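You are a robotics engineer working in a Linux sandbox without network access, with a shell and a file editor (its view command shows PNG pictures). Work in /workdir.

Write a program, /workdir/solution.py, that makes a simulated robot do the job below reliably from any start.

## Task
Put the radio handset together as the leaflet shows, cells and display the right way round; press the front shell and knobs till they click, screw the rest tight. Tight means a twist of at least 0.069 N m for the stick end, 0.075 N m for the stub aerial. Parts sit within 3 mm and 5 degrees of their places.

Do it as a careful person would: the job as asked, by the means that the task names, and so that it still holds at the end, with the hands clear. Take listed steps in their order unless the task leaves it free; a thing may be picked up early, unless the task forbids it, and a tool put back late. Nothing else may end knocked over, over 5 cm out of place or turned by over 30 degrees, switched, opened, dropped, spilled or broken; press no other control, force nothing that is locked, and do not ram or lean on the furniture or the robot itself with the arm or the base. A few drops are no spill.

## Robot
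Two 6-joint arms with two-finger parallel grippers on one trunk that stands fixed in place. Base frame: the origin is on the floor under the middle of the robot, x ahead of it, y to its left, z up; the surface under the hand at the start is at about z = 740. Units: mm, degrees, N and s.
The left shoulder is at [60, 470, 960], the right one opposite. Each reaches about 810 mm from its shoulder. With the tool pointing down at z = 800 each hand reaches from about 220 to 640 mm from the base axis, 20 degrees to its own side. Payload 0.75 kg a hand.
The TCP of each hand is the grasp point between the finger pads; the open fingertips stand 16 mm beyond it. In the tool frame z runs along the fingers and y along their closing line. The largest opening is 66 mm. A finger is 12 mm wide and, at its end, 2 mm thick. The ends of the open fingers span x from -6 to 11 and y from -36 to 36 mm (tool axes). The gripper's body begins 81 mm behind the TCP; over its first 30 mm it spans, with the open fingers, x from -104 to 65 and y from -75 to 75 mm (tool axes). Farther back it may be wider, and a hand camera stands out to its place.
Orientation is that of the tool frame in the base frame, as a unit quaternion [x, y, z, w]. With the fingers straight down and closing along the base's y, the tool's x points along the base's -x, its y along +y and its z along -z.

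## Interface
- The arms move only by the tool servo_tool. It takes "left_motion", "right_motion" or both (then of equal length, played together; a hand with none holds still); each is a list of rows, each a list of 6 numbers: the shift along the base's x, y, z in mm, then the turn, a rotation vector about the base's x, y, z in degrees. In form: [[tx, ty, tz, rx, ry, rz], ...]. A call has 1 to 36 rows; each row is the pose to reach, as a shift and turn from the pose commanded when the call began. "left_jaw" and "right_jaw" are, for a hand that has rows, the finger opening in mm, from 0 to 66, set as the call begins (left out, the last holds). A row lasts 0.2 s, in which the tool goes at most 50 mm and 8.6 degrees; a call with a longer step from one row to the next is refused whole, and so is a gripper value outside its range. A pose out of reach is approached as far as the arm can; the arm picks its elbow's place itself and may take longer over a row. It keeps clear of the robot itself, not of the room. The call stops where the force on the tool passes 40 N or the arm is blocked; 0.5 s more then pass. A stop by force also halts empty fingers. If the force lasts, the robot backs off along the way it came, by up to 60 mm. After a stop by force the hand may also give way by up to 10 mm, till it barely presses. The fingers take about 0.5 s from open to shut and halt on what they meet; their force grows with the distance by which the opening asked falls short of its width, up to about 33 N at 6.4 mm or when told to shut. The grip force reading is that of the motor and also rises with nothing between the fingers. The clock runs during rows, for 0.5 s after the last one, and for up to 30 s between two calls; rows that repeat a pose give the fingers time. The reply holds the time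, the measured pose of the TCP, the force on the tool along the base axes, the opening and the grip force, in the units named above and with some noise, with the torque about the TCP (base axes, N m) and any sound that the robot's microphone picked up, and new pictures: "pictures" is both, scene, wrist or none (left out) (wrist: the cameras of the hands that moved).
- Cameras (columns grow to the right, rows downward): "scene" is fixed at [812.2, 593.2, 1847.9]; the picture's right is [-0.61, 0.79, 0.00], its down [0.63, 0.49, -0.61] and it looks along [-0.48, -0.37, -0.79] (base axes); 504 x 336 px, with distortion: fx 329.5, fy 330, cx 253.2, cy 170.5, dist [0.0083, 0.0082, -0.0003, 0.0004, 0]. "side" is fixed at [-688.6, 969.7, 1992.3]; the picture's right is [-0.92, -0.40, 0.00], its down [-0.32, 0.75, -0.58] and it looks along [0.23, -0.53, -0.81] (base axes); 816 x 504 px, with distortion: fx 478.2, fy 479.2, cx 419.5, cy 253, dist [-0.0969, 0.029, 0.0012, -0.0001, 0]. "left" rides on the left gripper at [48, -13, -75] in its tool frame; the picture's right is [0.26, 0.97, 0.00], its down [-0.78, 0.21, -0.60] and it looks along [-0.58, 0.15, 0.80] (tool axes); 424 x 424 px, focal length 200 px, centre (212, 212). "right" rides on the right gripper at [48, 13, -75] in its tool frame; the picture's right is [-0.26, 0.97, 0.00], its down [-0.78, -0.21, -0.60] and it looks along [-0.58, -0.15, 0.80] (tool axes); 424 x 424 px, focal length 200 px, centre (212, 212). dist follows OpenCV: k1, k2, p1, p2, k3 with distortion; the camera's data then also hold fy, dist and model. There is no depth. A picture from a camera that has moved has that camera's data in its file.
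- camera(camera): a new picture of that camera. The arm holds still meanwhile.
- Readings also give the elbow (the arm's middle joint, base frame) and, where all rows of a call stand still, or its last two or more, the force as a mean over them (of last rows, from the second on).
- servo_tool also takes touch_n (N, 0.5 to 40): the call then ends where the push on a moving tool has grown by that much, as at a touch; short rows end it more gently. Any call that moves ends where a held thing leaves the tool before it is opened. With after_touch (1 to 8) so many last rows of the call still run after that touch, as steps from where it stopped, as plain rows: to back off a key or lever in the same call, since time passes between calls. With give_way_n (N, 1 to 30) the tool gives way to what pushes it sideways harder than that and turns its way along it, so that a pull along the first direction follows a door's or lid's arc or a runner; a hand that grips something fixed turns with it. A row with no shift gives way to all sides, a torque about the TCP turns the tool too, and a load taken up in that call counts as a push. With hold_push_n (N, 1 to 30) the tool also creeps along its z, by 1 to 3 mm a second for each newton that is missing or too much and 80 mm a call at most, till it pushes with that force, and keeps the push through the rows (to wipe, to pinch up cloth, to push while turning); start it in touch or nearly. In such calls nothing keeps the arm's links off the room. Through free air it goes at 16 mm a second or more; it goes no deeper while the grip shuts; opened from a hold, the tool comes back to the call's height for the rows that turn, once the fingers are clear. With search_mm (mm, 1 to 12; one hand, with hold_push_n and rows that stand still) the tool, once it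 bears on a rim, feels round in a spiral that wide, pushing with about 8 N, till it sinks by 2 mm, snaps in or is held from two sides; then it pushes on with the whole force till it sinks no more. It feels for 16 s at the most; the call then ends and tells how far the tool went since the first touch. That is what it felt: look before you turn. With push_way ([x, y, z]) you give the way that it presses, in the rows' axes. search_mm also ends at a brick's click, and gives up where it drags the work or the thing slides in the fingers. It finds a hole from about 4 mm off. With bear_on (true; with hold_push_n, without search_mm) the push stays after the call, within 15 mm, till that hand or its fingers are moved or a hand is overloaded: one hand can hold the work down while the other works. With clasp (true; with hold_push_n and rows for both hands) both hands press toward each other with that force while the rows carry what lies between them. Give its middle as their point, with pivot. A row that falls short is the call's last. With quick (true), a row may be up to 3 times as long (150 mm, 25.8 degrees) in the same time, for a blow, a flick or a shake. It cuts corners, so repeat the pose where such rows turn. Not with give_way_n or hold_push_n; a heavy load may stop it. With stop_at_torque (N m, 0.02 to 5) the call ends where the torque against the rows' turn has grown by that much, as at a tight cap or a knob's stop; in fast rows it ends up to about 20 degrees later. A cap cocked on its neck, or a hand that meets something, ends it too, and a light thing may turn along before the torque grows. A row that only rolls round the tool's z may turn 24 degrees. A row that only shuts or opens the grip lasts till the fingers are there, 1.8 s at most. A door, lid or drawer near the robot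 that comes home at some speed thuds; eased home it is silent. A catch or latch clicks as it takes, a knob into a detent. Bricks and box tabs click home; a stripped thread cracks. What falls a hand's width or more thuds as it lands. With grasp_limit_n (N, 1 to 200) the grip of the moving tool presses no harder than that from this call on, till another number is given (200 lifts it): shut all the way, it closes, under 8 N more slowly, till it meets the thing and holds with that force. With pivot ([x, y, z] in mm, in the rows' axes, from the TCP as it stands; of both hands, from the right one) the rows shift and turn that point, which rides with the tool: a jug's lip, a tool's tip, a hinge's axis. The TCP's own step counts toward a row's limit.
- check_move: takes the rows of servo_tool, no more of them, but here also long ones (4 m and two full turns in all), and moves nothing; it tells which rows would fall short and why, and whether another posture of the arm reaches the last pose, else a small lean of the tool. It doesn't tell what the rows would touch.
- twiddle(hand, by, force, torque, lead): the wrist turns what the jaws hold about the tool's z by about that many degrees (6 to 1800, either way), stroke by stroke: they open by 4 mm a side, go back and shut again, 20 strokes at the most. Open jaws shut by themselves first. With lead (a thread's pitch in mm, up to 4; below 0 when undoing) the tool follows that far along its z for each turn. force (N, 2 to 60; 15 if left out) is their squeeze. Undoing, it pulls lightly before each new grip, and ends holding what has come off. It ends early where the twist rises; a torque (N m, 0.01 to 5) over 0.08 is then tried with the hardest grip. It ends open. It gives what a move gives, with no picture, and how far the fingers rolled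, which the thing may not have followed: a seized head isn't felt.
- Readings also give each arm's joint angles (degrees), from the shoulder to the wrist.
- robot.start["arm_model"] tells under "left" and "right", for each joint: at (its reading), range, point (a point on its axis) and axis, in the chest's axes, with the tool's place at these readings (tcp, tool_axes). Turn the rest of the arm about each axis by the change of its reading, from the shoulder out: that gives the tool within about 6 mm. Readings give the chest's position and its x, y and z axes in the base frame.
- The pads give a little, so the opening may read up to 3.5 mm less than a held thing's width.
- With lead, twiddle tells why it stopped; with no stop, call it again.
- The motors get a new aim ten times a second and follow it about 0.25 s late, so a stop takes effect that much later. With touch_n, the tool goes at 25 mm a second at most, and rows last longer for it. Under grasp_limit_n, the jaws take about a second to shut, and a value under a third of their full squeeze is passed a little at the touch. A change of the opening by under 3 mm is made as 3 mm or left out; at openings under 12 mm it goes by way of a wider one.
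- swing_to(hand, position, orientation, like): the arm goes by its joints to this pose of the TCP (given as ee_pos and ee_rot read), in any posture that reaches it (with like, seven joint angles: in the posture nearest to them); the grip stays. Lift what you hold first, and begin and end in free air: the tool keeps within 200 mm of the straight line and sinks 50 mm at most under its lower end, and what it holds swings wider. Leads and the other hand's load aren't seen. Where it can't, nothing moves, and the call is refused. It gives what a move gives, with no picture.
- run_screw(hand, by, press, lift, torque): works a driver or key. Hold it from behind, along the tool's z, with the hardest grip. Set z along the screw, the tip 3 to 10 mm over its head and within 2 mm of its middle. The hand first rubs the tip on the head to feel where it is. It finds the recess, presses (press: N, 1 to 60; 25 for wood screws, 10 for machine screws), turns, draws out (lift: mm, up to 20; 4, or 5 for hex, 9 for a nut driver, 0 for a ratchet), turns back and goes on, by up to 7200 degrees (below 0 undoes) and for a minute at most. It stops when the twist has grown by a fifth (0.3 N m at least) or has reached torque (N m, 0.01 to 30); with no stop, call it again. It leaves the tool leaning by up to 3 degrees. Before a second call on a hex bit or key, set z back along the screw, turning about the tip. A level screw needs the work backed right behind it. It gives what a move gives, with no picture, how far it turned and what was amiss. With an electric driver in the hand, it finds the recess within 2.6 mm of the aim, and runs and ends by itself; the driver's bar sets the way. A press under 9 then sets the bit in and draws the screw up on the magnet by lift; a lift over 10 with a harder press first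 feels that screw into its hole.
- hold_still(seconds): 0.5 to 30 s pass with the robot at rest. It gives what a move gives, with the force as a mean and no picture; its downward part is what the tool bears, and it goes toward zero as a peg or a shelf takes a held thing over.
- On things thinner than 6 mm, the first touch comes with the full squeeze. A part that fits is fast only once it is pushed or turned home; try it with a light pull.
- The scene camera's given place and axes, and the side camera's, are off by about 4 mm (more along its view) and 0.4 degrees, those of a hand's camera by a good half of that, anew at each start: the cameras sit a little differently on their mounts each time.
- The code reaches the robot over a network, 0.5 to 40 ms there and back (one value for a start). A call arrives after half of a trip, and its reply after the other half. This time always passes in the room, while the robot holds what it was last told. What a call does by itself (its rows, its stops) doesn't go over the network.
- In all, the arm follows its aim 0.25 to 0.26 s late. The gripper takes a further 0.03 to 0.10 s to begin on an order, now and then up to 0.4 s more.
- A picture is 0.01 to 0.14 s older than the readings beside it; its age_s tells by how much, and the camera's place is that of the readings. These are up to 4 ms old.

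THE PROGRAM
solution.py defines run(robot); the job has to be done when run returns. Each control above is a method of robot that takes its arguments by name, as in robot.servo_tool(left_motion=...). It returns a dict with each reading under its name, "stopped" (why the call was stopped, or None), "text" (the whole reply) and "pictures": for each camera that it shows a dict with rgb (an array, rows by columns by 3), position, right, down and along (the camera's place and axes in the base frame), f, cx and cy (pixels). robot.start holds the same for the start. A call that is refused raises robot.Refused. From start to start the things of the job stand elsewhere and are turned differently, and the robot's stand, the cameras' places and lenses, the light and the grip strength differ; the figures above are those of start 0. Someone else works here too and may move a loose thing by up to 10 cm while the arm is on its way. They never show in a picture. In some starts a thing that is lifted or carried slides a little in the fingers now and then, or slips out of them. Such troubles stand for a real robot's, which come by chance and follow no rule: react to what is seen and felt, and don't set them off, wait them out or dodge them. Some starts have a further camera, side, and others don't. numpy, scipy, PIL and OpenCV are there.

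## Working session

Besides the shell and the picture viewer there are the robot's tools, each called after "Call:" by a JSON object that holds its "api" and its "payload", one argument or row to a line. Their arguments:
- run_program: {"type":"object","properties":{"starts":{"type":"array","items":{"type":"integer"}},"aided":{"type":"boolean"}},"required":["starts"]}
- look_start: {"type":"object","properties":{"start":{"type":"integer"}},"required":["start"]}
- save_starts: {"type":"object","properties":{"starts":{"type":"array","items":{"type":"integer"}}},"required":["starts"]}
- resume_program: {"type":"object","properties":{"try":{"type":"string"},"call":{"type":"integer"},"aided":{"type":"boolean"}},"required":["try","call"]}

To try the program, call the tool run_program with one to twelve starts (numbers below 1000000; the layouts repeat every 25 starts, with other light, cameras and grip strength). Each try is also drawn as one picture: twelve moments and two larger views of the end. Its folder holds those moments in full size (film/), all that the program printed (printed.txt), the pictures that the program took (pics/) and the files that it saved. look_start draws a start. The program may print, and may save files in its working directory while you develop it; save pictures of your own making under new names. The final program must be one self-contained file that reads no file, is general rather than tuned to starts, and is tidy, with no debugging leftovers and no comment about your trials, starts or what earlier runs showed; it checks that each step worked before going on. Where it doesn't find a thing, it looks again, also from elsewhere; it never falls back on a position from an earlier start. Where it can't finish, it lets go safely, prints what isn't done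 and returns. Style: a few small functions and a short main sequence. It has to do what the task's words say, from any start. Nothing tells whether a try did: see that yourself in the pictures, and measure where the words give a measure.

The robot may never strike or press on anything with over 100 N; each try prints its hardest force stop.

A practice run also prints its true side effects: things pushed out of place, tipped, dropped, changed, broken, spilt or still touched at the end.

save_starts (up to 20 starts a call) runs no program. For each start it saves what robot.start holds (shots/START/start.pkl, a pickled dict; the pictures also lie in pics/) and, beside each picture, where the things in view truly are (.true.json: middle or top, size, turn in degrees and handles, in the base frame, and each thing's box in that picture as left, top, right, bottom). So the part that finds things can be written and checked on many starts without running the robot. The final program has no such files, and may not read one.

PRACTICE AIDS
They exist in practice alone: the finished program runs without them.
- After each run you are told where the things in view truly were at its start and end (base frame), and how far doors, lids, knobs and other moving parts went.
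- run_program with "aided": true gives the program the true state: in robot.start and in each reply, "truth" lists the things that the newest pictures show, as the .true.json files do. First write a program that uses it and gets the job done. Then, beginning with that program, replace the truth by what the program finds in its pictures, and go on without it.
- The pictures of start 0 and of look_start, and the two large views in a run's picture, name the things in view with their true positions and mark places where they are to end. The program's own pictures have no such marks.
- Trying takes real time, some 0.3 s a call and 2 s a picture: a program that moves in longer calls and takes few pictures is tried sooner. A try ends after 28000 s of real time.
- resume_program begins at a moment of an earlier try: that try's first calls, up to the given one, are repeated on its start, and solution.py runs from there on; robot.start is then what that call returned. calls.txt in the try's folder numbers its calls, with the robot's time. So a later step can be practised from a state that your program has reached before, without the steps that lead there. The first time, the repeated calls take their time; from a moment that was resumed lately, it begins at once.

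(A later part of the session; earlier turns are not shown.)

```bash
cd /workdir && cat src/i_watching.py src/j_handling.py
```

```text
# ---------------------------------------------------------------- moving about and looking

# Where the right arm looks from (the left mirrors it): position, azimuth off its own line, lean and roll.
SURVEY = [(340, -360, 920, 0, 0, 0), (400, -400, 930, 0, 0, 0), (380, -400, 920, -60, 20, -150),
          (580, -130, 940, 0, 30, -150), (470, -90, 920, 0, 10, 20), (330, -190, 920, 30, 0, 60),
          (350, -340, 960, 90, 10, 100), (510, -70, 940, 60, 30, 160), (500, -80, 940, -60, 30, 150),
          (550, -260, 940, -90, 30, 160), (610, -250, 920, -30, 30, 160), (480, -370, 940, -60, 30, 140),
          (600, -360, 920, -60, 30, 150)]
SURVEY_OF_SITE = [(450, -620, 980, 0, 10, 120), (330, -560, 1000, 0, 0, 0)]
CLEAREST_FIRST = [FRONT, *GIMBALS, CELL, DISPLAY, RADIO, AERIAL, *TOGGLES, KNOB, POT, STICK_END]
HANDSET_BULK = Shape([box(GREY, (150, 190), (0, 18))] + SHELL_SOLIDS[-3:], 10)
NO_LOAD, PINCH = np.empty((0, 3)), np.array([PAD_MIDDLE, 0, FINGERTIP - 4])
IN_HAND = np.array([0.5, 0.5, 0.6, 1, 1, 0.5])


def parked(arm):
    return tool_at((300, -470 * arm.side, 1000), 0)


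def travel(bench, arm, target, relief, load=NO_LOAD, **options):
    """Goes to the target just over everything on the way; load is points in the tool's frame."""
    if abs(arm.other.tool[1, 3]) < 380:
        travel(bench, arm.other, parked(arm.other), relief)
    points = np.vstack([finger_points(max(arm.opening, options.get('opening', 0))), BODY_POINTS, load])
    for level in min(arm.tool[2, 3], target[2, 3]) + np.arange(0, 260, 10):
        ends = [end if end[2, 3] >= level else arm.within_reach(raised(end, level - end[2, 3]))
                for end in (arm.tool, target)]
        across = np.linspace(*arm.joints_for(np.array(ends)), 40)
        if relief.gap(apply(arm.true_pose(across), points)).min() > 15:
            break
    steps = step_between(*forward(arm.side, np.array([across[:-1], across[1:]])))
    count = int(max(norm(steps[:, :3]).sum() / (24 if len(load) else 36), norm(steps[:, 3:]).sum() / 6)) + 2
    arm.follow(np.vstack([arm.line(arm.tool, ends[0], 20), np.linspace(across[0], across[-1], count)[1:],
                          arm.line(ends[1], target, 20)]), learn=0, **options)


def park(bench, arm):
    if bench.backdrop is not None:
        travel(bench, arm, parked(arm), Relief(bench))
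    arm.swing(parked(arm))


def survey(bench):
    """Pictures of the whole bench from both hands, each time from somewhat different places."""
    views, aside = [], 25 * np.sin(2 * bench.surveys)
    bench.surveys += 1
    for arm in bench.arms:
        park(bench, arm)
    for arm in bench.arms:
        for x, y, z, off, lean, roll in SURVEY + SURVEY_OF_SITE * (arm is bench.left):
            point = np.array([x - abs(aside), (y + aside) * arm.side, z])
            with contextlib.suppress(Mishap):
                arm.swing(tool_at(point, azimuth(point - shoulder(arm.side)) + off * arm.side, lean, roll * arm.side))
            views.append(arm.look(shade=0))
        arm.swing(parked(arm))
    return views


def get_bearings(bench, views):
    """Finds the mat, and calibrates the arms and their cameras against it."""
    for arm in bench.arms:
        balance_white(arm, views)
    for view in views:
        view.develop()
    bench.mat = find_mat(views)
    for reaches in ((70, 50, 35, 24, 16, 10), (10, 6, 4, 3, 2, 2, 2)):
        for arm in bench.arms:
            calibrate(arm, [view for view in views if view.arm is arm], bench.mat, reaches)
        drift = np.mean([arm.errors[12:15] for arm in bench.arms], 0) * (1, 1, 0)
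        bench.mat = shifted(bench.mat, -drift)
        for arm in bench.arms:
            arm.errors[12:15] -= drift
        for view in views:
            view.locate()
    bench.shell.frame = bench.mat


def take_stock(bench, views):
    """Finds all loose parts, and the clutter round them. What is unclear is sought again once the rest is known."""
    votes = Votes(views, *bench.mat[:2, 3] + PARTS_AREA + [(0, 0), (0, 170 * bench.shell.seated)])
    unclear = [part for part in bench.parts if not part.seated]
    for part in unclear:
        part.frame = None
    for kind in CLEAREST_FIRST * 2:
        parts = [part for part in unclear if part.kind is kind]
        taken = [(HANDSET_BULK, bench.shell.frame)] + bench.things(bench.shell, *parts)
        found = find(bench, kind, len(parts), votes, taken) if parts else []
        for part, (frame, good) in itertools.zip_longest(parts, found, fillvalue=(None, 0)):
            part.frame = frame
            if good > CLEAR:
                unclear.remove(part)
    bench.backdrop = backdrop(bench, views)


def viewpoints(arm, point, distance, relief, slant):
    """Tool poses from which the arm's camera has the point well in sight, at most so far from the vertical."""
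    way = azimuth(point - shoulder(arm.side))
    tools = np.array([tool_at((0, 0, 0), way + off, lean, roll)
                      for off, lean in [(0, 0)] + list(itertools.product(range(-90, 91, 45), (15, 30, 45)))
                      for roll in range(-180, 180, 30)])
    sight = apply(tools @ arm.mount(), distance * unit(np.array([[0, -0.35, 1]])))[:, 0]
    steep = unit(sight - (tools @ arm.mount())[:, :3, 3])[:, 2] < -np.cos(np.radians(slant))
    tools = shifted(tools, point - sight)
    tools = tools[steep & (awkwardness(arm, tools) < 4)]
    return tools[relief.gap(apply(tools, np.vstack([finger_points(WIDE_OPEN), BODY_POINTS]))) > 15]


def look_around(bench, point, distance, count, shade=HAND_SHADE):
    """Views of a point from different sides."""
    relief, views = Relief(bench), []
    for slant in (45, 70):
        arm, tools = max(((arm, viewpoints(arm, point, distance, relief, slant)) for arm in bench.arms),
                         key=lambda choice: len(choice[1]))
        if len(tools) >= 3 * count:
            break
    else:
        raise Mishap('no way to look at it')
    eyes = (tools @ arm.mount())[:, :3, 3]
    for _ in range(min(count, len(tools))):
        apart = np.min([norm(eyes - view.camera[:3, 3]) for view in views] + [np.full(len(eyes), distance)], 0)
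        best = np.argmax(apart - abs(arm.joints_for(tools) - arm.joints).max(-1) / 4)
        travel(bench, arm, tools[best], relief, opening=WIDE_OPEN)
        views.append(arm.look(shade))
    return views


def same_place(kind, before, after, distance, angle):
    return (norm(middle_of(kind, after) - middle_of(kind, before)) < distance
            and norm(step_between(before, nearest_alike(kind, after, before))[3:]) < angle)


def track(bench, part, view):
    """A loose part's pose from a close view of where it should be; the ground tells how far off a small one is."""
    kind, middle, floors = part.kind, middle_of(part.kind, part.frame), bench.floors(part.kind)
    others = nearby(bench.things(part), middle, kind.shape.radius + 40)
    frames = np.array([snapped(view, kind.shape, frame, middle, (1, 0.35), others)
                       for frame in (part.frame, set_down(kind, levelled(kind, part.frame), floors))])
    if part is not bench.shell and bench.over_handset(middle):
        frame, good = frames[0], quality([view], kind.shape, frames[:1], others)[0]
    else:
        frame, good = best_pose(kind, [view], frames, floors, others, 5)
        sight, gap = middle_of(kind, frame) - view.camera[:3, 3], ground_gap(kind, frame, floors)
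        if kind.size[0] < 30 and abs(gap) < 12 and unit(sight)[2] < -0.6:
            frame = shifted(frame, -gap * sight / sight[2])
    if good < SEEN - 0.06:
        bench.doubted.append(middle)
        raise Mishap('it is not where it was')
    return nearest_alike(kind, frame, part.frame)


def track_handset(bench, view, others):
    """Updates the handset's pose from a close view."""
    seen = bench.outer_shell()
    others = others + [(part.kind.shape, part.frame) for part in bench.parts if part.seated and part is not seen]
    shape = seen.kind.shape
    for steps in ((1, 0.4), (2.2, 1, 0.4)):
        frame = snapped(view, shape, seen.frame, view.tool[:3, 3], steps, others)
        (frame,), ((shown, edges),), _ = fit([view], shape, frame[None], SLIDING, (3, 2, 2), others)
        if shown > 0.53 * (edges + 20):
            return bench.shift_handset(frame @ inv(seen.frame) @ bench.shell.frame)
    raise Mishap('the handset is not where it was')


def track_in_hand(part, view, held):
    """The part's pose in the tool's frame, from a view of it between the fingers, down which it may have slid."""
    moves = lattice(np.arange(-5, 5.1, 0.5), (-0.6, 0, 0.6), np.arange(-3, 10.1, 0.5), 0, range(-4, 5, 2), 0)
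    x, y, z, _, turn, _ = moves.T
    surprise = (x / 2) ** 2 + (y / 0.6) ** 2 + (turn / 2) ** 2 + np.minimum((z / 1.2) ** 2, 4 + ((z - 4) / 3) ** 2)
    frames = view.tool @ nudged_about(PINCH, held, moves)
    frame = frames[np.argmax(sharpness(view, part.kind.shape, view.tool @ held, frames) - 0.007 * surprise)]
    return inv(view.tool) @ fit([view], part.kind.shape, frame[None], IN_HAND, (3, 2, 2))[0][0]


def shows_seated(bench, part, view):
    """1 if the view shows the part in its seat, -1 if it shows it beside or above it, and else 0."""
    kind, seat, others = part.kind, bench.seat_of(part), bench.things(part)
    frame = snapped(view, kind.shape, seat, middle_of(kind, seat), (1, 0.35), others)
    if quality([view], kind.shape, frame[None], others)[0] < 0.35:
        return 0
    return 1 if same_place(kind, seat, frame, 2.2, 5) else -1


def seat_votes(bench, parts, views):
    """For each part, how many more of the views show it in its seat than out of it."""
    votes = np.zeros(len(parts))
    for view in views:
        with contextlib.suppress(Mishap):
            track_handset(bench, view, [])
            votes += [shows_seated(bench, part, view) for part in parts]
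    return votes


def look_over(bench, parts):
    """Looks whether the parts are all still in their seats."""
    for part, votes in zip(parts, seat_votes(bench, parts, look_around(bench, bench.shell.frame[:3, 3], 200, 3))):
        part.in_doubt = votes < 1


def search(bench, kind, frame, views, taken):
    """The pose of a thing that the views show at the frame or round it, or None."""
    point = middle_of(kind, frame)
    votes = Votes(views, point - 150, point + 150)
    frame, good = best_pose(kind, views, frame[None], bench.floors(kind), nearby(taken, point, 100), 10)
    found = [(frame, good * credibility(bench, votes, kind, frame))]
    if found[0][1] < CLEAR:
        found += find(bench, kind, 1, votes, taken)
    frame, good = max(found, key=lambda item: item[1])
    if good < SEEN:
        raise Mishap(f'the {kind.name} is not in sight')
    return frame


def seek_nearby(bench, part):
    """Looks for a part round the place where it was last."""
    point = middle_of(part.kind, part.frame)
    views = look_around(bench, np.r_[point[:2], MAT_TOP], 230, 5, shade=0.3)
    if part.leg and bench.over_handset(point) and seat_votes(bench, [part], views)[0] >= 2:
        part.frame, part.seated = bench.seat_of(part), True
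    else:
        part.frame = search(bench, part.kind, part.frame, views, bench.things(part))


def seek(bench, part):
    """Looks for a part nearby, and then all over the bench."""
    if part.frame is not None:
        with contextlib.suppress(Mishap):
            return seek_nearby(bench, part)
    take_stock(bench, survey(bench))
    if part.frame is None:
        raise Mishap('it is not in sight')


def seek_handset(bench):
    """Looks whether the handset is in its place, and else all round it."""
    with contextlib.suppress(Mishap):
        return track_handset(bench, look_around(bench, bench.shell.frame[:3, 3], 200, 1)[0], [])
    outer = bench.outer_shell()
    parts = [outer] + ([part for part in bench.parts if part.seated] if outer is bench.shell else [bench.shell])
    solids = [(colour, apply(part.seat, corners)) for part in parts for colour, corners in part.kind.shape.solids]
    views = look_around(bench, bench.shell.frame[:3, 3], 300, 5, shade=0.3)
    bench.shift_handset(search(bench, Kind('handset', solids, 1, [UPRIGHT], [], 5), bench.shell.frame, views, []))


def check_hole(bench, part):
    """Looks aslant at one end of a stick end, and turns its pose over if the hole proves to be at the top."""
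    relief, middle, axis = Relief(bench), middle_of(part.kind, part.frame), part.frame[:3, 2]

    def cost(choice):
        arm, tool = choice
        return abs(abs(dot(unit((tool @ arm.mount())[:3, 3] - middle), axis)) - 0.77) + awkwardness(arm, tool) / 15

    choices = [(arm, tool) for arm in bench.arms for tool in viewpoints(arm, middle, 140, relief, 70)]
    if not choices:
        return
    arm, tool = min(choices, key=cost)
    travel(bench, arm, tool, relief, opening=WIDE_OPEN)
    view = arm.look()
    frame = track(bench, part, view)
    eye = view.camera[:3, 3] - middle
    face = frame @ pose(Z * part.kind.size[2] * (dot(eye, frame[:3, 2]) > 0))
    inner, outer = (view.sample(view.pixels(apply(face, rod(ANY, width, [0])[1]))[0])[:, 0] for width in (3, 10))
    if (np.median(outer) - inner.min() > 0.3) == (dot(eye, axis) > 0):
        part.frame = centred(part.kind, part.frame @ UPSIDE_DOWN, middle)


# ---------------------------------------------------------------- handling parts

STROKE, STEPS_PER_PART = 245, 30
TWIST_MARGIN = 0.08  # N m, for the wrist's friction and the noise of its reading


def load_points(part, held):
    """Points on the held part, which may droop in the fingers."""
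    points = apply(held, np.vstack([part.kind.shape.corners, part.kind.shape.patches[0][::4]]))
    return points + np.outer(norm(points[:, :2]), 0.15 * Z)


def backed_off(tool, distance):
    """The tool moved upward in the plane of its pads."""
    return shifted(tool, distance * unit(Z - tool[2, 1] * tool[:3, 1]))


def hover(bench, arm, tool):
    """Goes to the lowest pose over the given one from which the wide-open gripper is clear of everything."""
    relief, poses = Relief(bench), raised(tool, np.arange(30, 150, 10))
    gaps = relief.gap(apply(poses, np.vstack([finger_points(WIDE_OPEN), BODY_POINTS])), 3)
    travel(bench, arm, arm.within_reach(poses[np.argmax(gaps > 8)]), relief, opening=WIDE_OPEN)
    arm.find_aim()


def approach(bench, part):
    """Plans the part's next leg and hovers over it, until a look from there bears the plan out."""
    for _ in range(3):
        leg, before = plan(bench, part), part.frame
        hover(bench, leg.arm, part.frame @ leg.grip)
        part.frame = track(bench, part, leg.arm.look())
        if same_place(part.kind, before, part.frame, 6, 10):
            return leg
    raise Mishap('it does not stay in one place')


def depth_of(part, tool):
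    """How far the fingertips reach down past the part's top."""
    return apply(part.frame, part.kind.shape.corners)[:, 2].max() - apply(tool, FINGERTIP * Z[None])[0, 2]


def straddle(part, leg):
    """Brings the open fingers down on either side of the part."""
    arm, tool = leg.arm, part.frame @ leg.grip
    above = backed_off(tool, np.clip(depth_of(part, tool), 5, 15) + 5)
    arm.grip(leg.opening)
    arm.move(above)
    arm.settle(above, 1.8)
    arm.move(tool, pace=5)
    arm.settle(tool, 1.5)


def check_grip(leg):
    if not max(1, leg.width - 4) < leg.arm.opening < leg.width + 1.5:
        raise Mishap(f'the fingers are {leg.arm.opening} mm apart')


def take_hold(part, leg):
    """Shuts the fingers, which centres the part between them."""
    arm = leg.arm
    arm.grip(0)
    miss = step_between(leg.grip, inv(part.frame) @ arm.tool)[:3]
    arm.held = inv(shifted(leg.grip, miss - leg.grip[:3, 1] * dot(miss, leg.grip[:3, 1])))
    arm.taken_at = arm.tool
    check_grip(leg)


def lift(arm, height):
    """Rises in short steps until the arm has taken up the load, so that it cannot wedge it sideways."""
    start = arm.tool
    for _ in range(10):
        risen = arm.height_over(start)
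        if risen > 5:
            return arm.move(backed_off(start, height), pace=5)
        arm.move(backed_off(start, risen + 7), pace=3, learn=0.2 if risen else 0)
    raise Mishap('it does not come up')


def carry(bench, part, arm, tool):
    travel(bench, arm, tool, Relief(bench, part), load_points(part, arm.held))


def withdraw(arm):
    arm.move(backed_off(arm.tool, 15), pace=5, learn=0)
    arm.move(arm.within_reach(raised(arm.tool, 20)))


def let_go(arm, opening):
    arm.grip(min(opening, WIDE_OPEN))
    arm.held = None
    withdraw(arm)


def put_down(bench, part, leg):
    """Sets the part down on a free spot."""
    arm, tool = leg.arm, leg.target @ inv(leg.arm.held)
    carry(bench, part, arm, raised(tool, 15))
    check_grip(leg)
    arm.move(raised(tool, -0.5), pace=3)
    part.frame = set_down(part.kind, levelled(part.kind, arm.tool @ arm.held), bench.floors(part.kind))
    part.seated = leg.final
    let_go(arm, leg.opening)
    if part is bench.shell:
        seek_handset(bench)


def touch_stud(arm, home, entry):
    """Brings the held part down on its stud beside the hole, and tells how much sooner than expected they meet."""
    beside = raised(home @ pose(5 * Y), entry)
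    arm.move(raised(beside, 7), pace=4)
    arm.settle(raised(beside, 7), 1.2)
    for height in np.arange(2, -9, -2.5):
        before = arm.height_over(beside)
        arm.move(raised(beside, height), pace=2, learn=0)
        if (excess := arm.height_over(beside)) > max(before - 1, height + 1.5):
            arm.move(raised(beside, excess + 5), pace=3, learn=0)
            return excess
    raise Mishap('the stud is not there')


def aim_at_seat(bench, part, arm, gripped):
    """Looks at the held part and its seat, and gives the tool's pose with the part seated.

    How far the part is from the camera shows poorly. A stud is short, so there it is found by touch.
    """
    view = arm.look()
    arm.held = track_in_hand(part, view, gripped)
    if part.kind is not FRONT:
        track_handset(bench, view, [(part.kind.shape, view.tool @ arm.held)])
    if part.kind in ON_STUDS:
        excess = touch_stud(arm, bench.seat_of(part) @ inv(arm.held), part.entry)
        sight = (arm.held - arm.mount())[:3, 3] * (1, 0, 1)
        arm.held = shifted(arm.held, excess * sight / sight[2])
    return bench.seat_of(part) @ inv(arm.held)


def sinks_in(part, arm, home):
    """Lowers the held part into the mouth of its seat and on to the bottom; on a pocket's rim it feels for the way."""
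    on_stud = part.kind in ON_STUDS
    arm.move(raised(home, part.entry + 3), pace=4)
    arm.settle(raised(home, part.entry + 3), 0.7)
    arm.move(raised(home, part.entry - 4.5), pace=2, learn=0)
    if arm.height_over(home) > part.entry - (2 if on_stud else 2.5) and (on_stud or not arm.feel_round(3)):
        return False
    if arm.height_over(home) > 1.5 or on_stud:
        arm.move(raised(arm.tool, -arm.height_over(home) - 1 - 1.5 * on_stud), pace=3, learn=0)
    return abs(arm.height_over(home)) < (1.7 if on_stud else 5.5)


def insert(bench, part, leg):
    """Puts the held part into its seat and leaves it there."""
    arm, gripped = leg.arm, leg.arm.held
    part.leg, arm.clicked = leg, False
    carry(bench, part, arm, raised(bench.seat_of(part) @ inv(arm.held), part.entry + 16))
    for _ in range(6):
        check_grip(leg)
        home = aim_at_seat(bench, part, arm, gripped)
        if sinks_in(part, arm, home):
            part.frame, part.seated = bench.seat_of(part), True
            let_go(arm, leg.opening)
            return check_seat(bench, part)
        lift(arm, part.entry + 20 - arm.height_over(home))
        arm.find_aim()
    raise Mishap('it does not go into its seat')


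def look_at_seat(bench, part):
    """A view of the handset from over the part's seat."""
    hover(bench, part.leg.arm, raised(bench.seat_of(part) @ part.leg.grip, 25))
    view = part.leg.arm.look()
    track_handset(bench, view, [])
    return view


def check_seat(bench, part):
    view = look_at_seat(bench, part)
    if not part.fast and shows_seated(bench, part, view) < 1:
        part.seated = False
        raise Mishap('it is not in its seat')


def press_home(part, leg):
    """Pushes on the part's top with shut fingers, harder and harder, until it clicks."""
    arm, tool = leg.arm, part.frame @ leg.grip
    tool = raised(tool, depth_of(part, tool))
    arm.grip(0)
    arm.move(raised(tool, 6))
    arm.settle(raised(tool, 6), 1.2)
    arm.move(raised(tool, -1.5), pace=2, learn=0)
    for force in (5, 10, 15, 20, 25, 30, 35, 42):
        with contextlib.suppress(Mishap):
            arm.bear_down(raised(tool, arm.height_over(tool) - 0.5), force)
        if arm.clicked:
            break
    arm.relax()
    withdraw(arm)
    if not arm.clicked:
        raise Mishap('it does not click')


def tighten(arm, torque):
    """Turns on in small steps, and tells whether the twist reaches the torque."""
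    for _ in range(12):
        arm.roll(arm.rolled + 2.5)
        if arm.twist > torque:
            return True
    return False


def screw_home(part, leg):
    """Turns the part stroke by stroke under a light push, until the twist is well over what it needs."""
    arm = leg.arm
    straddle(part, leg)
    start = arm.tool @ about(Z, -arm.rolled - STROKE / 2)
    for _ in range(12):
        arm.relax()
        arm.grip(leg.opening)
        arm.roll(-STROKE / 2)
        arm.settle(shifted(start, (arm.tool - start)[:3, 3] * (1, 1, 0)), 2)
        take_hold(part, leg)
        arm.bear_down(arm.tool, 6)
        try:
            arm.roll(STROKE / 2, stop_at_torque=0.06)
        except Mishap:
            if tighten(arm, part.torque + TWIST_MARGIN):
                arm.relax()
                return let_go(arm, leg.opening)
    raise Mishap('it does not get tight')


def fasten(bench, part):
    """Presses or screws home a part that sits loose on its seat, with the hand upright."""
    if tilt(part.frame @ part.leg.grip) > 3:
        part.leg = plan(bench, part)
    hover(bench, part.leg.arm, part.frame @ part.leg.grip)
    (press_home if part.fixing == PRESS else screw_home)(part, part.leg)
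    part.frame, part.fast = raised(part.frame, -part.travel), True
    check_seat(bench, part)


def move_on(bench, part):
    """Takes a loose part over one leg of its way to its seat."""
    if part.frame is None:
        raise Mishap('it is not in sight')
    if part.kind is STICK_END:
        check_hole(bench, part)
    if part.kind is FRONT and (leg := plan(bench, part)).final:
        part.leg = leg
        look_at_seat(bench, part)
    leg = approach(bench, part)
    straddle(part, leg)
    take_hold(part, leg)
    lift(leg.arm, 20)
    check_grip(leg)
    (insert if leg.final and part is not bench.shell else put_down)(bench, part, leg)


# ---------------------------------------------------------------- the job

def free_hands(bench, part):
    """Lets go of the part, after taking it back to where it came from if it is off the ground."""
    for arm in bench.arms:
        if arm.held is not None:
            if arm.opening > 1 and not part.seated and norm(step_between(arm.tool, arm.taken_at)[:3]) > 5:
                carry(bench, part, arm, raised(arm.taken_at, 15))
                arm.move(arm.taken_at, pace=3)
            if not part.seated:
                part.frame = arm.tool @ arm.held
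            arm.relax()
            let_go(arm, arm.opening + 8)
        elif arm.tool[2, 3] < MAT_TOP + 80:
            withdraw(arm)


def recover(bench, part):
    """After a mishap, frees the hands, finds the handset and the part again, and clears the way to it."""
    free_hands(bench, part)
    seek_handset(bench)
    if part is not bench.shell:
        (check_seat if part.seated else seek)(bench, part)
    part.in_doubt = False
    if not part.seated and (other := obstacle(bench, part)):
        place = other.frame[:3, 3]
        work_on(bench, [other], until=lambda moved: moved.frame is not None and norm(moved.frame[:3, 3] - place) > 40)


def at_hand(part):
    return part.frame is None or min(norm((part.frame[:3, 3] - shoulder(side))[:2]) for side in SIGNS) < 700


def work_on(bench, parts, until):
    """Works on the first of the parts that has not got so far until all have, starting afresh after each mishap."""
    while part := next((part for part in parts if part.in_doubt or not until(part)), None):
        part.steps += 1
        if part.steps > STEPS_PER_PART:
            with contextlib.suppress(Mishap):
                free_hands(bench, part)
            raise Mishap(f'gave up on the {part.kind.name}')
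        try:
            (recover if part.in_doubt else fasten if part.seated else move_on)(bench, part)
        except Mishap as mishap:
            print(f'{part.kind.name}: {mishap}'.split(';')[0])
            part.in_doubt, part.mishaps = True, part.mishaps + 1


def run(robot):
    bench = Bench(robot)
    inner = [part for part in bench.parts if part.fixing == SET]
    try:
        views = survey(bench)
        get_bearings(bench, views)
        take_stock(bench, views)
        mark_clutter(bench)
        work_on(bench, [bench.shell], until=is_done)
        work_on(bench, bench.parts, until=at_hand)
        work_on(bench, inner, until=is_done)
        look_over(bench, inner)
        work_on(bench, bench.parts, until=is_done)
        print('The handset is put together.')
    except Mishap as mishap:
        print(f'Stopped: {mishap}. Not done:', ', '.join(part.kind.name for part in bench.parts if not is_done(part)))
    for arm in bench.arms:
        with contextlib.suppress(Mishap):
            park(bench, arm)
```

```bash
cd /workdir && cat tools/mix.py tools/build.py tools/lint.py
```

```text
"""planning-only stress test on recombined layouts: mix.py first count [v]"""
import sys; sys.path.insert(0,'/workdir/tools')
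from rp import *
SRC={}
for d in sorted(glob.glob('/workdir/runs/0[34]*/ck')):
    if d.split('/')[-2][:3]<'034': continue
    n=min(int(f.split('/')[-1][:-4]) for f in glob.glob(d+'/*.pkl'))
    if n<70:
        st=pickle.load(open(f'{d}/{n}.pkl','rb'))
        if all(p['frame'] is not None for p in st['parts']): SRC[int(d.split('start')[1][:-3])%25]=(d,st)
SRC=list(SRC.values())
def make(seed):
    rng=np.random.default_rng(seed); d,st=SRC[seed%len(SRC)]
    b=Bench.__new__(Bench); b.arms=b.right,b.left=[Arm.__new__(Arm) for _ in 'ab']; b.shell,b.parts=Part(BACK,UPRIGHT,0),leaflet()
    for a,x in zip(b.arms,st['arms']): vars(a).update(x)
    b.mat=st['mat']; b.shell.frame=b.mat; b.doubted=[]; b.backdrop=np.load(d+'/backdrop.npz')['arr_0']; mark_clutter(b)
    for i in sorted(range(18),key=lambda i:-b.parts[i].kind.shape.radius):
        p=b.parts[i]
        for _ in range(200):
            o=SRC[rng.integers(len(SRC))][1]; f=shifted(o['parts'][i+1]['frame'],b.mat[:3,3]-o['mat'][:3,3])
            m=middle_of(p.kind,f)
            if abs(ground_gap(p.kind,f,b.floors(p.kind)))<2 and (abs(f[2,2])>.99 or abs(f[2,2])<.05):
                g=nudged_about(m,f,np.r_[rng.normal(0,12,2),0,0,0,rng.uniform(-180,180)*(p.kind is not FRONT)])
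                c=apply(g,p.kind.shape.corners)
                if abs(ground_gap(p.kind,g,b.floors(p.kind)))<2 and np.ptp(b.backdrop[cells(c)])==0 and c[:,0].min()>b.mat[0,3]-195: f=g
            P=apply(f,np.vstack([p.kind.shape.corners,p.kind.shape.patches[0]]))
            if min(norm((middle_of(p.kind,f)-shoulder(s))[:2]) for s in SIGNS)<746 and b.backdrop[cells(P)].max()<765 and all(s.distance(apply(inv(q),P)).min()>3 for s,q in b.things()): break
        p.frame=f
    return b
def sim(seed):
    b=make(seed); log=[]; bad=[]; t0=time.time()
    def work(parts,until):
        while p:=next((p for p in parts if not until(p)),None):
            p.steps+=1
            if p.steps>9: bad.append(f'{p.kind.name} STUCK {(p.frame[:3,3]).round()} '+' '.join(s for q,s in log if q is p)); p.frame=b.shell.frame@p.seat; p.seated=p.fast=True; continue
            try: L=plan(b,p)
            except Mishap:
                log.append((p,'NOWAY')); p.mishaps+=1; p.steps+=1
                if o:=obstacle(b,p): log[-1]=(p,'NOWAY'); pl=o.frame[:3,3]; bad.append(f'[aside {o.kind.name}]'); work([o],lambda o:o.seated or norm(o.frame[:3,3]-pl)>40)
                continue
            log.append((p,f"{L.arm.name[0]}{tilt(p.frame@L.grip):.0f}/{tilt(L.target@L.grip):.0f}({L.cost:.0f})"))
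            p.frame=L.target if L.final else set_down(p.kind,levelled(p.kind,L.target),b.floors(p.kind)); p.seated=p.fast=L.final
    done=lambda p:p.seated
    work([b.shell],done); work(b.parts,at_hand); work(b.parts,done)
    long=[f'{p.kind.name} '+' '.join(s for q,s in log if q is p) for p in [b.shell]+b.parts if 3<p.steps<=9 or any(q is p and s!='NOWAY' and int(s.split('(')[1][:-1])>38 for q,s in log)]
    return f'{seed} mat {b.mat[:2,3].round()} legs {len(log)} {time.time()-t0:.0f}s '+' | '.join(bad+long)
if __name__=='__main__':
    import multiprocessing as mp
    print(len(SRC)); seeds=eval(sys.argv[1])
    with mp.Pool(2) as P:
        for s in P.imap(sim,seeds): print(s,flush=True)
"""build.py [last=N] [resume=run:call] | final"""
import glob,sys,json
s=''.join(open(f).read() for f in sorted(glob.glob('/workdir/src/*.py')))
cfg={}
for a in sys.argv[1:]:
    if '=' in a:
        k,v=a.split('='); cfg[k]=[glob.glob('/workdir/runs/'+v.split(':')[0]+'*')[0].split('/')[-1],int(v.split(':')[1])] if k=='resume' else json.loads(v)
json.dump(cfg,open('/workdir/v/cfg.json','w'))
open('/workdir/solution.py','w').write(s if 'final' in sys.argv else s+open('/workdir/tools/harness.py').read())
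"""undefined names, unused top-level names, call arity of top-level functions, long lines"""
import ast,builtins,glob,symtable,inspect,re
s=''.join(open(f).read() for f in sorted(glob.glob('/workdir/src/*.py'))); G={}; exec(s,G); T=ast.parse(s)
def walk(t):
    for y in t.get_symbols():
        if t.get_type()!='module' and y.is_global() and y.get_name() not in G and not hasattr(builtins,y.get_name()): print('undefined',y.get_name(),'in',t.get_name())
        if t.get_type()=='function' and y.is_local() and not y.is_referenced() and y.get_name() not in('_','self','.0') and 0: print('unused',y.get_name(),'in',t.get_name())
    for c in t.get_children(): walk(c)
walk(symtable.symtable(s,'s','exec'))
M={}
for c in G.values():
    if inspect.isclass(c) and c.__module__=='builtins' :
        for n,f in vars(c).items():
            if inspect.isfunction(f) and n[0]!='_': M.setdefault(n,[]).append(f)
for n in ast.walk(T):
    if isinstance(n,ast.Call) and not any(isinstance(a,ast.Starred) for a in n.args):
        k={x.arg:0 for x in n.keywords if x.arg}
        if isinstance(n.func,ast.Name) and inspect.isfunction(G.get(n.func.id)): fs,a=[G[n.func.id]],len(n.args)
        elif isinstance(n.func,ast.Attribute) and n.func.attr in M and getattr(n.func.value,'id','') not in('np','cv2'): fs,a=M[n.func.attr],len(n.args)+1
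        else: continue
        def ok(f):
            try: inspect.signature(f).bind(*[0]*a,**k); return True
            except TypeError: return False
        if not any(map(ok,fs)): print('arity',ast.unparse(n)[:90])
for n in list(G)+list(M):
    if n[0]!='_' and len(re.findall(r'\b'+n+r'\b',s))<2 and n!='run': print('unused',n)
print(len(s.split('\n')),'lines; long:',[i+1 for i,l in enumerate(s.split('\n')) if len(l)>120])
```

```bash
cd /workdir && python tools/lint.py && cat src/a_geometry.py src/e_arm.py
```

```text
1875 lines; long: []
"""Assembles the radio handset with two soft arms and their hand cameras.

Lengths are in mm, angles in degrees, and a pose is a 4 x 4 matrix in the base frame.
"""
import collections
import contextlib
import itertools

import cv2
import numpy as np
from scipy.spatial import ConvexHull
from scipy.spatial.transform import Rotation

TABLE_TOP, MAT_TOP = 740.0, 754.0
X, Y, Z = np.eye(3)


# ---------------------------------------------------------------- geometry

def pose(position=(0, 0, 0), turn=(0, 0, 0)):
    """A pose from a position and a rotation vector; either may be a stack."""
    position, turn = np.broadcast_arrays(np.asarray(position, float), np.asarray(turn, float))
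    out = np.zeros(turn.shape[:-1] + (4, 4))
    rotations = Rotation.from_rotvec(np.radians(turn.reshape(-1, 3))).as_matrix()
    out[..., :3, :3] = rotations.reshape(turn.shape[:-1] + (3, 3))
    out[..., :3, 3], out[..., 3, 3] = position, 1
    return out


def about(axis, angle):
    return pose(turn=np.multiply.outer(angle, axis))


def apply(frame, points):
    return points @ np.swapaxes(frame[..., :3, :3], -1, -2) + frame[..., None, :3, 3]


def nudged(frame, step):
    """The frame shifted along the base axes and turned about its own origin."""
    step = np.asarray(step, float)
    out = pose(turn=step[..., 3:]) @ frame
    out[..., :3, 3] = frame[..., :3, 3] + step[..., :3]
    return out


def nudged_about(point, frame, step):
    return pose(point + step[..., :3], step[..., 3:]) @ pose(-point) @ frame


def shifted(frame, shift):
    return pose(shift) @ frame


def raised(frame, height):
    return shifted(frame, np.multiply.outer(height, Z))


def step_between(start, end):
    """The inverse of nudged."""
    turn = end[..., :3, :3] @ np.swapaxes(start[..., :3, :3], -1, -2)
    vector = np.degrees(Rotation.from_matrix(turn.reshape(-1, 3, 3)).as_rotvec())
    return np.concatenate([end[..., :3, 3] - start[..., :3, 3], vector.reshape(turn.shape[:-1])], -1)


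def norm(vectors):
    return np.linalg.norm(vectors, axis=-1)


def unit(vectors):
    return vectors / (norm(vectors)[..., None] + 1e-12)


def dot(a, b):
    return np.einsum('...i,...i->...', a, b)


def lattice(*axes):
    """All combinations of the values along the axes, as rows."""
    return np.stack(np.meshgrid(*axes, indexing='ij'), -1).reshape(-1, len(axes)).astype(float)


def grown(heights, radius):
    return cv2.dilate(heights, cv2.getStructuringElement(cv2.MORPH_ELLIPSE, (int(2 * radius) | 1,) * 2))


inv = np.linalg.inv


def box(colour, size, heights, at=(0, 0)):
    corners = itertools.product((-size[0] / 2, size[0] / 2), (-size[1] / 2, size[1] / 2), heights)
    return colour, np.array(list(corners)) + (*at, 0)


def rod(colour, width, heights, at=(0, 0), sides=16):
    """An upright cylinder, or a cone where width is given for each height."""
    angles = np.arange(sides) * 2 * np.pi / sides
    radii = np.broadcast_to(width, len(heights)) / (1 + np.cos(np.pi / sides))
    return colour, np.array([(at[0] + r * np.cos(a), at[1] + r * np.sin(a), z)
                             for r, z in zip(radii, heights) for a in angles])


def spread_over(hull, spacing):
    """Evenly spread points on a hull's faces, with their normals."""
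    a, b, c = np.swapaxes(hull.points[hull.simplices], 0, 1)
    count = int(hull.area / spacing ** 2) + 1
    faces = np.searchsorted(np.cumsum(norm(np.cross(b - a, c - a))), (np.arange(count) + 0.5) / count * 2 * hull.area)
    u, v = np.sort(np.outer((0.7549, 0.5698), np.arange(count) + 1) % 1, axis=0)[..., None]
    return zip(a[faces] * u + b[faces] * (v - u) + c[faces] * (1 - v), hull.equations[faces, :3])


class Shape:
    """Convex solids, each with a colour, with points along their edges and patches on their faces."""

    def __init__(self, solids, spacing=2.0):
        self.solids, self.spacing = solids, spacing
        self.corners = np.vstack([corners for _, corners in solids])
        self.radius = norm(self.corners).max()
        planes, samples, patches = [], [], []
        for colour, corners in solids:
            hull = ConvexHull(corners)
            planes.append(np.unique(hull.equations.round(4), axis=0))
            patches += [(*patch, colour) for patch in spread_over(hull, 2 * spacing)]
            for face, neighbours in enumerate(hull.neighbors):
                for k, other in enumerate(neighbours):
                    normals = hull.equations[[face, other], :3]
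                    if other > face and dot(*normals) < 0.9999:
                        a, b = corners[np.delete(hull.simplices[face], k)]
                        count = max(1, round(norm(b - a) / spacing))
                        samples += [(a + (b - a) * (i + 0.5) / count, (b - a) / count, normals,
                                     corners.mean(0), colour) for i in range(count)]
        self.points, self.tangents, self.normals, self.middles, self.colours = map(np.array, zip(*samples))
        self.sharp = dot(self.normals[:, 0], self.normals[:, 1]) < 0.8
        self.first_plane = np.cumsum([0] + [len(p) for p in planes[:-1]])
        self.planes = np.vstack(planes).T.astype(np.float32)
        points, normals, colours = map(np.array, zip(*patches))
        bare = self.distance(points + 0.1 * normals) > 0
        self.patches = points[bare], normals[bare], colours[bare]

    def heights(self, points):
        return points.astype(np.float32) @ self.planes[:3] + self.planes[3]

    def distance(self, points):
        """How far each point lies outside the shape; never more than the true distance."""
        return np.maximum.reduceat(self.heights(points), self.first_plane, -1).min(-1)

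    def hides(self, eye, points, margin=-0.25):
        """Whether the shape, grown by the margin, stands between the eye and each point."""
        start, end = self.heights(eye) - margin, self.heights(points) - margin
        with np.errstate(all='ignore'):
            crossing = start / (start - end)
        enters = np.maximum.reduceat(np.where(start > 0, np.where(end > 0, 2, crossing), 0), self.first_plane, -1)
        leaves = np.minimum.reduceat(np.where(end > 0, crossing, 1), self.first_plane, -1)
        return (enters < leaves).any(-1)


# ---------------------------------------------------------------- kinematics

UPPER_ARM, UPPER_ARM_BEND, FOREARM, HAND = 305.84, 11.23, 300.05, 199.8


def shoulder(side):
    """side is 1 for the right arm and -1 for the left."""
    return np.array([60.0, -470.0 * side, 960.0])


def forward(side, joints):
    waist, lift, elbow, twist, wrist, roll = np.moveaxis(joints, -1, 0)
    links = [(Z * side, waist, 0), (Y, lift + UPPER_ARM_BEND, UPPER_ARM), (Y, elbow - UPPER_ARM_BEND, FOREARM),
             (Z * side, twist, 0), (Y, wrist, HAND), (Z * side, roll, 0)]
    frame = pose(shoulder(side))
    for axis, angle, length in links:
        frame = frame @ about(axis, angle)
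        frame[..., :3, 3] += frame[..., :3, 2] * length
    return frame


def inverse(side, tool):
    """Joint angles for a tool pose; out of reach, the elbow comes out straight."""
    reach = tool[..., :3, 3] - tool[..., :3, 2] * HAND - shoulder(side)
    span = norm(reach)

    def corner(near, far):
        return np.degrees(np.arccos(np.clip((near ** 2 + span ** 2 - far ** 2) / (2 * near * span), -1, 1)))

    waist = np.degrees(np.arctan2(reach[..., 1], reach[..., 0]))
    slope = np.degrees(np.arccos(reach[..., 2] / span))
    lift, forearm = slope - corner(UPPER_ARM, FOREARM) - UPPER_ARM_BEND, slope + corner(FOREARM, UPPER_ARM)
    rest = about(Y, -forearm) @ about(Z, -waist) @ tool
    twist, roll = np.arctan2(rest[..., 1, 2], rest[..., 0, 2]), np.arctan2(rest[..., 2, 1], -rest[..., 2, 0])
    wrist = np.degrees(np.arccos(np.clip(rest[..., 2, 2], -1, 1)))
    return np.stack([side * waist, lift, forearm - lift, side * np.degrees(twist), wrist, side * np.degrees(roll)], -1)


def jacobian(side, joints):
    return step_between(forward(side, joints), forward(side, joints + np.eye(6) * 0.01)).T / 0.01


def camera_mount(side):
    mount = pose((47.7, 12.65 * side, -75))
    return mount @ about(Z, -90 + 14.85 * side) @ about(X, 36.67) @ about(Z, 180)


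# ---------------------------------------------------------------- arms

ROWS_PER_CALL, LONGEST_SPAN = 36, 590
STIFFNESS = np.array([0.75, 4.6, 5.0, 0.17, 0.65, 0.17])  # N m per degree
STILL = np.array([0.02, 0.02, 0.025, 0.06, 0.06, 0.15])


class Mishap(Exception):
    """A step did not go as planned."""


class Arm:
    """One arm. Its joints trail their aims by a lag that depends on the way they last moved."""

    def __init__(self, robot, name):
        self.robot, self.name, self.side, self.other = robot, name, 1 if name == 'right' else -1, None
        self.errors, self.white_balance = np.zeros(18), np.ones(3, np.float32)
        self.lag_rising = np.array([-0.18, 0.25, -0.1, -0.1, -0.3, -0.25])
        self.lag_falling = np.array([0.15, 2.55, 0.7, 0.17, 0.22, 0.15])
        self.held, self.taken_at, self.clicked, self.aim_known = None, None, False, False
        self.read(robot.start)
        self.aim = self.joints

    def read(self, reply):
        """Takes over a reply's readings; the tool's position refines the rounded joint angles."""
        joints = np.delete(reply[self.name + '_joint angles'], 2).astype(float)
        slopes = jacobian(self.side, joints)[:3]
        miss = reply[self.name + '_ee_pos'] - forward(self.side, joints)[:3, 3]
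        self.joints = joints + slopes.T @ np.linalg.solve(slopes @ slopes.T + 20 * np.eye(3), miss)
        self.opening = reply[self.name + '_gripper_width']
        self.twist = reply[self.name + '_wrist_torque'][2]
        self.clicked |= any(sound in str(reply.get('heard')) for sound in ('snap', 'click'))
        self.reply = reply

    def call(self, control, aim, **arguments):
        try:
            self.read(getattr(self.robot, control)(**arguments))
        except self.robot.Refused as refusal:
            raise Mishap(refusal) from refusal
        self.aim = aim
        if self.reply['stopped']:
            self.other.read(self.reply)
            self.other.lose_aim()
            self.lose_aim()
            raise Mishap(self.reply['stopped'])

    def base(self, errors):
        return pose(shoulder(self.side) + errors[..., 12:15], errors[..., 15:]) @ pose(-shoulder(self.side))

    def true_pose(self, joints, errors=None):
        errors = self.errors if errors is None else errors
        return self.base(errors) @ forward(self.side, joints + errors[..., :6])

    def mount(self, errors=None):
        return nudged(camera_mount(self.side), (self.errors if errors is None else errors)[..., 6:12])

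    @property
    def tool(self):
        return self.true_pose(self.joints)

    def height_over(self, tool):
        return self.tool[2, 3] - tool[2, 3]

    def joints_for(self, tool):
        return inverse(self.side, inv(self.base(self.errors)) @ tool) - self.errors[:6]

    def strain(self, tools):
        """A cost for each tool pose that grows toward a straight elbow and the joints' limits; infinite beyond."""
        waist, lift, elbow, twist, wrist, roll = np.moveaxis(self.joints_for(tools), -1, 0)
        margins = np.stack([100 - abs(waist), (69.5 - lift) * 2, lift + 45, elbow - 20, 140 - elbow,
                            (125 - abs(twist)) / 2, wrist - 14, 123 - wrist, (168 - abs(roll)) / 2])
        costs = (np.maximum(0, 1 - margins / 15) ** 2).sum(0) + (np.maximum(0, 42 - elbow) / 7) ** 2
        return np.where(margins.min(0) < 0, np.inf, costs)

    def within_reach(self, tool):
        """The pose, drawn toward the shoulder if it lies too far out."""
        wrist = tool[:3, 3] - tool[:3, 2] * HAND - shoulder(self.side)
        excess = norm(wrist[:2]) - np.sqrt(LONGEST_SPAN ** 2 - wrist[2] ** 2)
        return shifted(tool, -max(0, excess) * unit(wrist * (1, 1, 0)))

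    def in_steps(self, aims):
        """The joint aims, with more of them between those that lie too far apart for one row."""
        poses = forward(self.side, aims)
        steps, widest = step_between(poses[:-1], poses[1:]), 7 if np.ptp(aims[:, :5], axis=0).any() else 20
        counts = np.maximum(norm(steps[:, :3]) / 40, norm(steps[:, 3:]) / widest).astype(int) + 1
        finer = np.vstack([aims[0]] + [np.linspace(a, b, n + 1)[1:] for a, b, n in zip(aims, aims[1:], counts)])
        return finer if counts.max() == 1 else self.in_steps(finer)

    def send(self, aims, opening=None, **options):
        """Plays joint aims as rows."""
        aims = self.in_steps(np.vstack([self.aim, aims]))[1:]
        if opening is not None:
            options[self.name + '_jaw'] = float(opening)
        for chunk in np.array_split(aims, (len(aims) - 1) // ROWS_PER_CALL + 1):
            rows = step_between(forward(self.side, self.aim), forward(self.side, chunk))
            self.call('servo_tool', chunk[-1], **{self.name + '_motion': rows.tolist()}, **options)

    def lags(self, joints):
        """The lags of rising and of falling joints; the shoulder's grow with the reach."""
        sag = np.eye(6)[1] * (norm((forward(self.side, joints)[:3, 3] - shoulder(self.side))[:2]) / 450 - 1)
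        return self.lag_rising + 0.6 * sag, self.lag_falling + 1.9 * sag

    def follow(self, path, learn=0.2, **options):
        """Leads the joints along a path, taking up their play first and at each reversal."""
        path = np.vstack([self.joints, path])
        idle = np.ptp(path, axis=0) < STILL
        path[:, idle] = self.joints[idle]
        lag, way, aims = self.joints - self.aim, np.zeros(6), []
        for start, end in zip(path, path[1:]):
            way = np.where(abs(end - start) * len(path) > STILL, np.sign(end - start), way)
            lag = np.select([way > 0, way < 0], self.lags(end), lag)
            aims += [end - lag] if aims else [start - lag, end - lag]
        self.send(aims + aims[-1:], **options)
        if self.miss(self.true_pose(path[-1])) > 25:
            self.lose_aim()
            raise Mishap('the arm does not follow')
        miss = np.clip(self.joints - path[-1], -1, 1) * learn * self.aim_known
        self.lag_rising += miss * (way > 0)
        self.lag_falling += miss * (way < 0)

    def line(self, start, end, pace):
        """The joint angles along a straight line, pace mm apart."""
        step = step_between(start, end)
        count = int(max(norm(step[:3]), 5 * norm(step[3:])) / pace) + 1
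        return self.joints_for(nudged(start, np.linspace(0 * step, step, count + 1)[1:]))

    def move(self, target, pace=15, **options):
        self.follow(self.line(self.tool, target, pace), **options)

    def bear_down(self, target, force):
        """Aims past the target by as much as each joint gives under a vertical force, so that the push is straight."""
        joints = self.joints_for(target)
        way = -jacobian(self.side, joints)[2] * np.degrees(1) / 1000
        lag = np.where(way > 0.05, self.lag_rising, (self.lag_rising + self.lag_falling) / 2)
        aim = joints - lag + way * force / STIFFNESS
        self.send(np.linspace(self.aim, aim, 4)[[1, 2, 3, 3, 3]])

    def resting_aim(self):
        """The aim at which friction keeps every joint where it is, whatever the hand lets go of."""
        return self.joints - np.mean(self.lags(self.joints), 0)

    def lose_aim(self):
        self.aim, self.aim_known = self.resting_aim(), False

    def relax(self):
        self.send([self.resting_aim()] * 2)

    @property
    def rolled(self):
        return self.aim[5] * self.side

    def roll(self, angle, **options):
        """Turns the last joint alone; the angle grows the way that a screw goes in."""
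        self.send([np.r_[self.aim[:5], angle * self.side]], **options)

    def miss(self, target):
        return norm(step_between(self.tool @ pose(Z * FINGERTIP), target @ pose(Z * FINGERTIP)) * (1, 1, 0.5, 1, 1, 1))

    def settle(self, target, tolerance):
        lags = self.lag_rising.copy(), self.lag_falling.copy()
        for _ in range(6):
            if self.miss(target) < tolerance:
                return
            self.move(target)
        if self.miss(target) > tolerance + 3:
            self.lag_rising, self.lag_falling = lags
            raise Mishap('something is in the way')

    def feel_round(self, width):
        """Feels for an opening in a spiral, pushing down, and tells whether it found one."""
        before, lag = self.tool, self.joints - self.aim
        with contextlib.suppress(Mishap):
            self.send([self.aim] * 2, hold_push_n=5, search_mm=width, push_way=[0, 0, -1])
            self.aim, self.aim_known = self.joints - lag, False
        return self.height_over(before) < -2.5 or 'it sank' in str(self.reply['stopped'])

    def swing(self, target):
        """Goes through free air by the joints; this also sets the aim anew."""
        aim = self.joints_for(target) - (0, 1, 0.4, 0, 0, 0)
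        tool = forward(self.side, aim)
        self.call('swing_to', aim, hand=self.name, position=tool[:3, 3].tolist(), like=np.insert(aim, 2, 0).tolist(),
                  orientation=Rotation.from_matrix(tool[:3, :3]).as_quat().tolist())
        self.aim_known = True

    def find_aim(self):
        if not self.aim_known:
            self.swing(raised(self.tool, 5))

    def grip(self, opening):
        self.send([self.aim] * 4, opening)

    def look(self, shade=HAND_SHADE):
        return View(self, self.robot.camera(camera=self.name)['pictures'][self.name]['rgb'], shade)
```

```bash
cd /workdir && cat tools/mx2.py; timeout 500 python tools/mix.py "[210,285]"
```

```text
from mix import *
ims=[]
for seed,name in ((121,'green toggle'),(135,'green toggle'),(171,'yellow toggle'),(250,'potentiometer'),(285,'red toggle'),(210,'red gimbal')):
    b=make(seed); p=max([p for p in b.parts if p.kind.name==name],key=lambda p:p.frame[0,3]); m=middle_of(p.kind,p.frame)
    b.shell.frame=plan(b,b.shell).target
    r=Relief(b,p); g=all_grips(p); T=p.frame@g.poses; aw=awkwardness(b.right,T)+g.costs; ok=aw<np.inf
    print(seed,name,m.round(),'d %.0f'%norm((m-shoulder(1))[:2]),'axis',p.frame[:3,2].round(2),'reachable',ok.sum(),[int((Relief(b,p,s).crowding(T[ok],g.openings[ok])<np.inf).sum()) for s in (0,3,6)] if ok.any() else '')
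    h=Relief(b).heights; im=cv2.applyColorMap(np.uint8(np.clip((h-735)*2.5,0,255)),cv2.COLORMAP_TURBO); c=cells(m); cv2.circle(im,(int(c[1]),int(c[0])),35,(255,255,255),1)
    ims.append(label(im[200:740,max(0,c[1]-200):max(0,c[1]-200)+400].copy(),seed))
    if seed==210: cv2.imwrite('/workdir/v/b.png',im[200:780,200:1400])
sheet(ims,3)
25
210 mat [ 563. -120.] legs 45 22s red gimbal STUCK [ 533. -160.  754.] r30/50(48) r0/0(43) r0/0(42) r0/0(43) r0/0(42) r0/0(43) r0/0(42) r0/0(43) r0/0(42) | red gimbal r30/50(48) r0/0(43) r0/0(42) r0/0(43) r0/0(42) r0/0(43) r0/0(42) r0/0(43) r0/0(42) | blue gimbal r40/40(43) l40/40(29) l0/0(3)
285 mat [ 563. -120.] legs 38 22s red toggle STUCK [ 705. -454.  747.] NOWAY NOWAY NOWAY NOWAY NOWAY | blue gimbal r51/50(45) l15/15(7)
```

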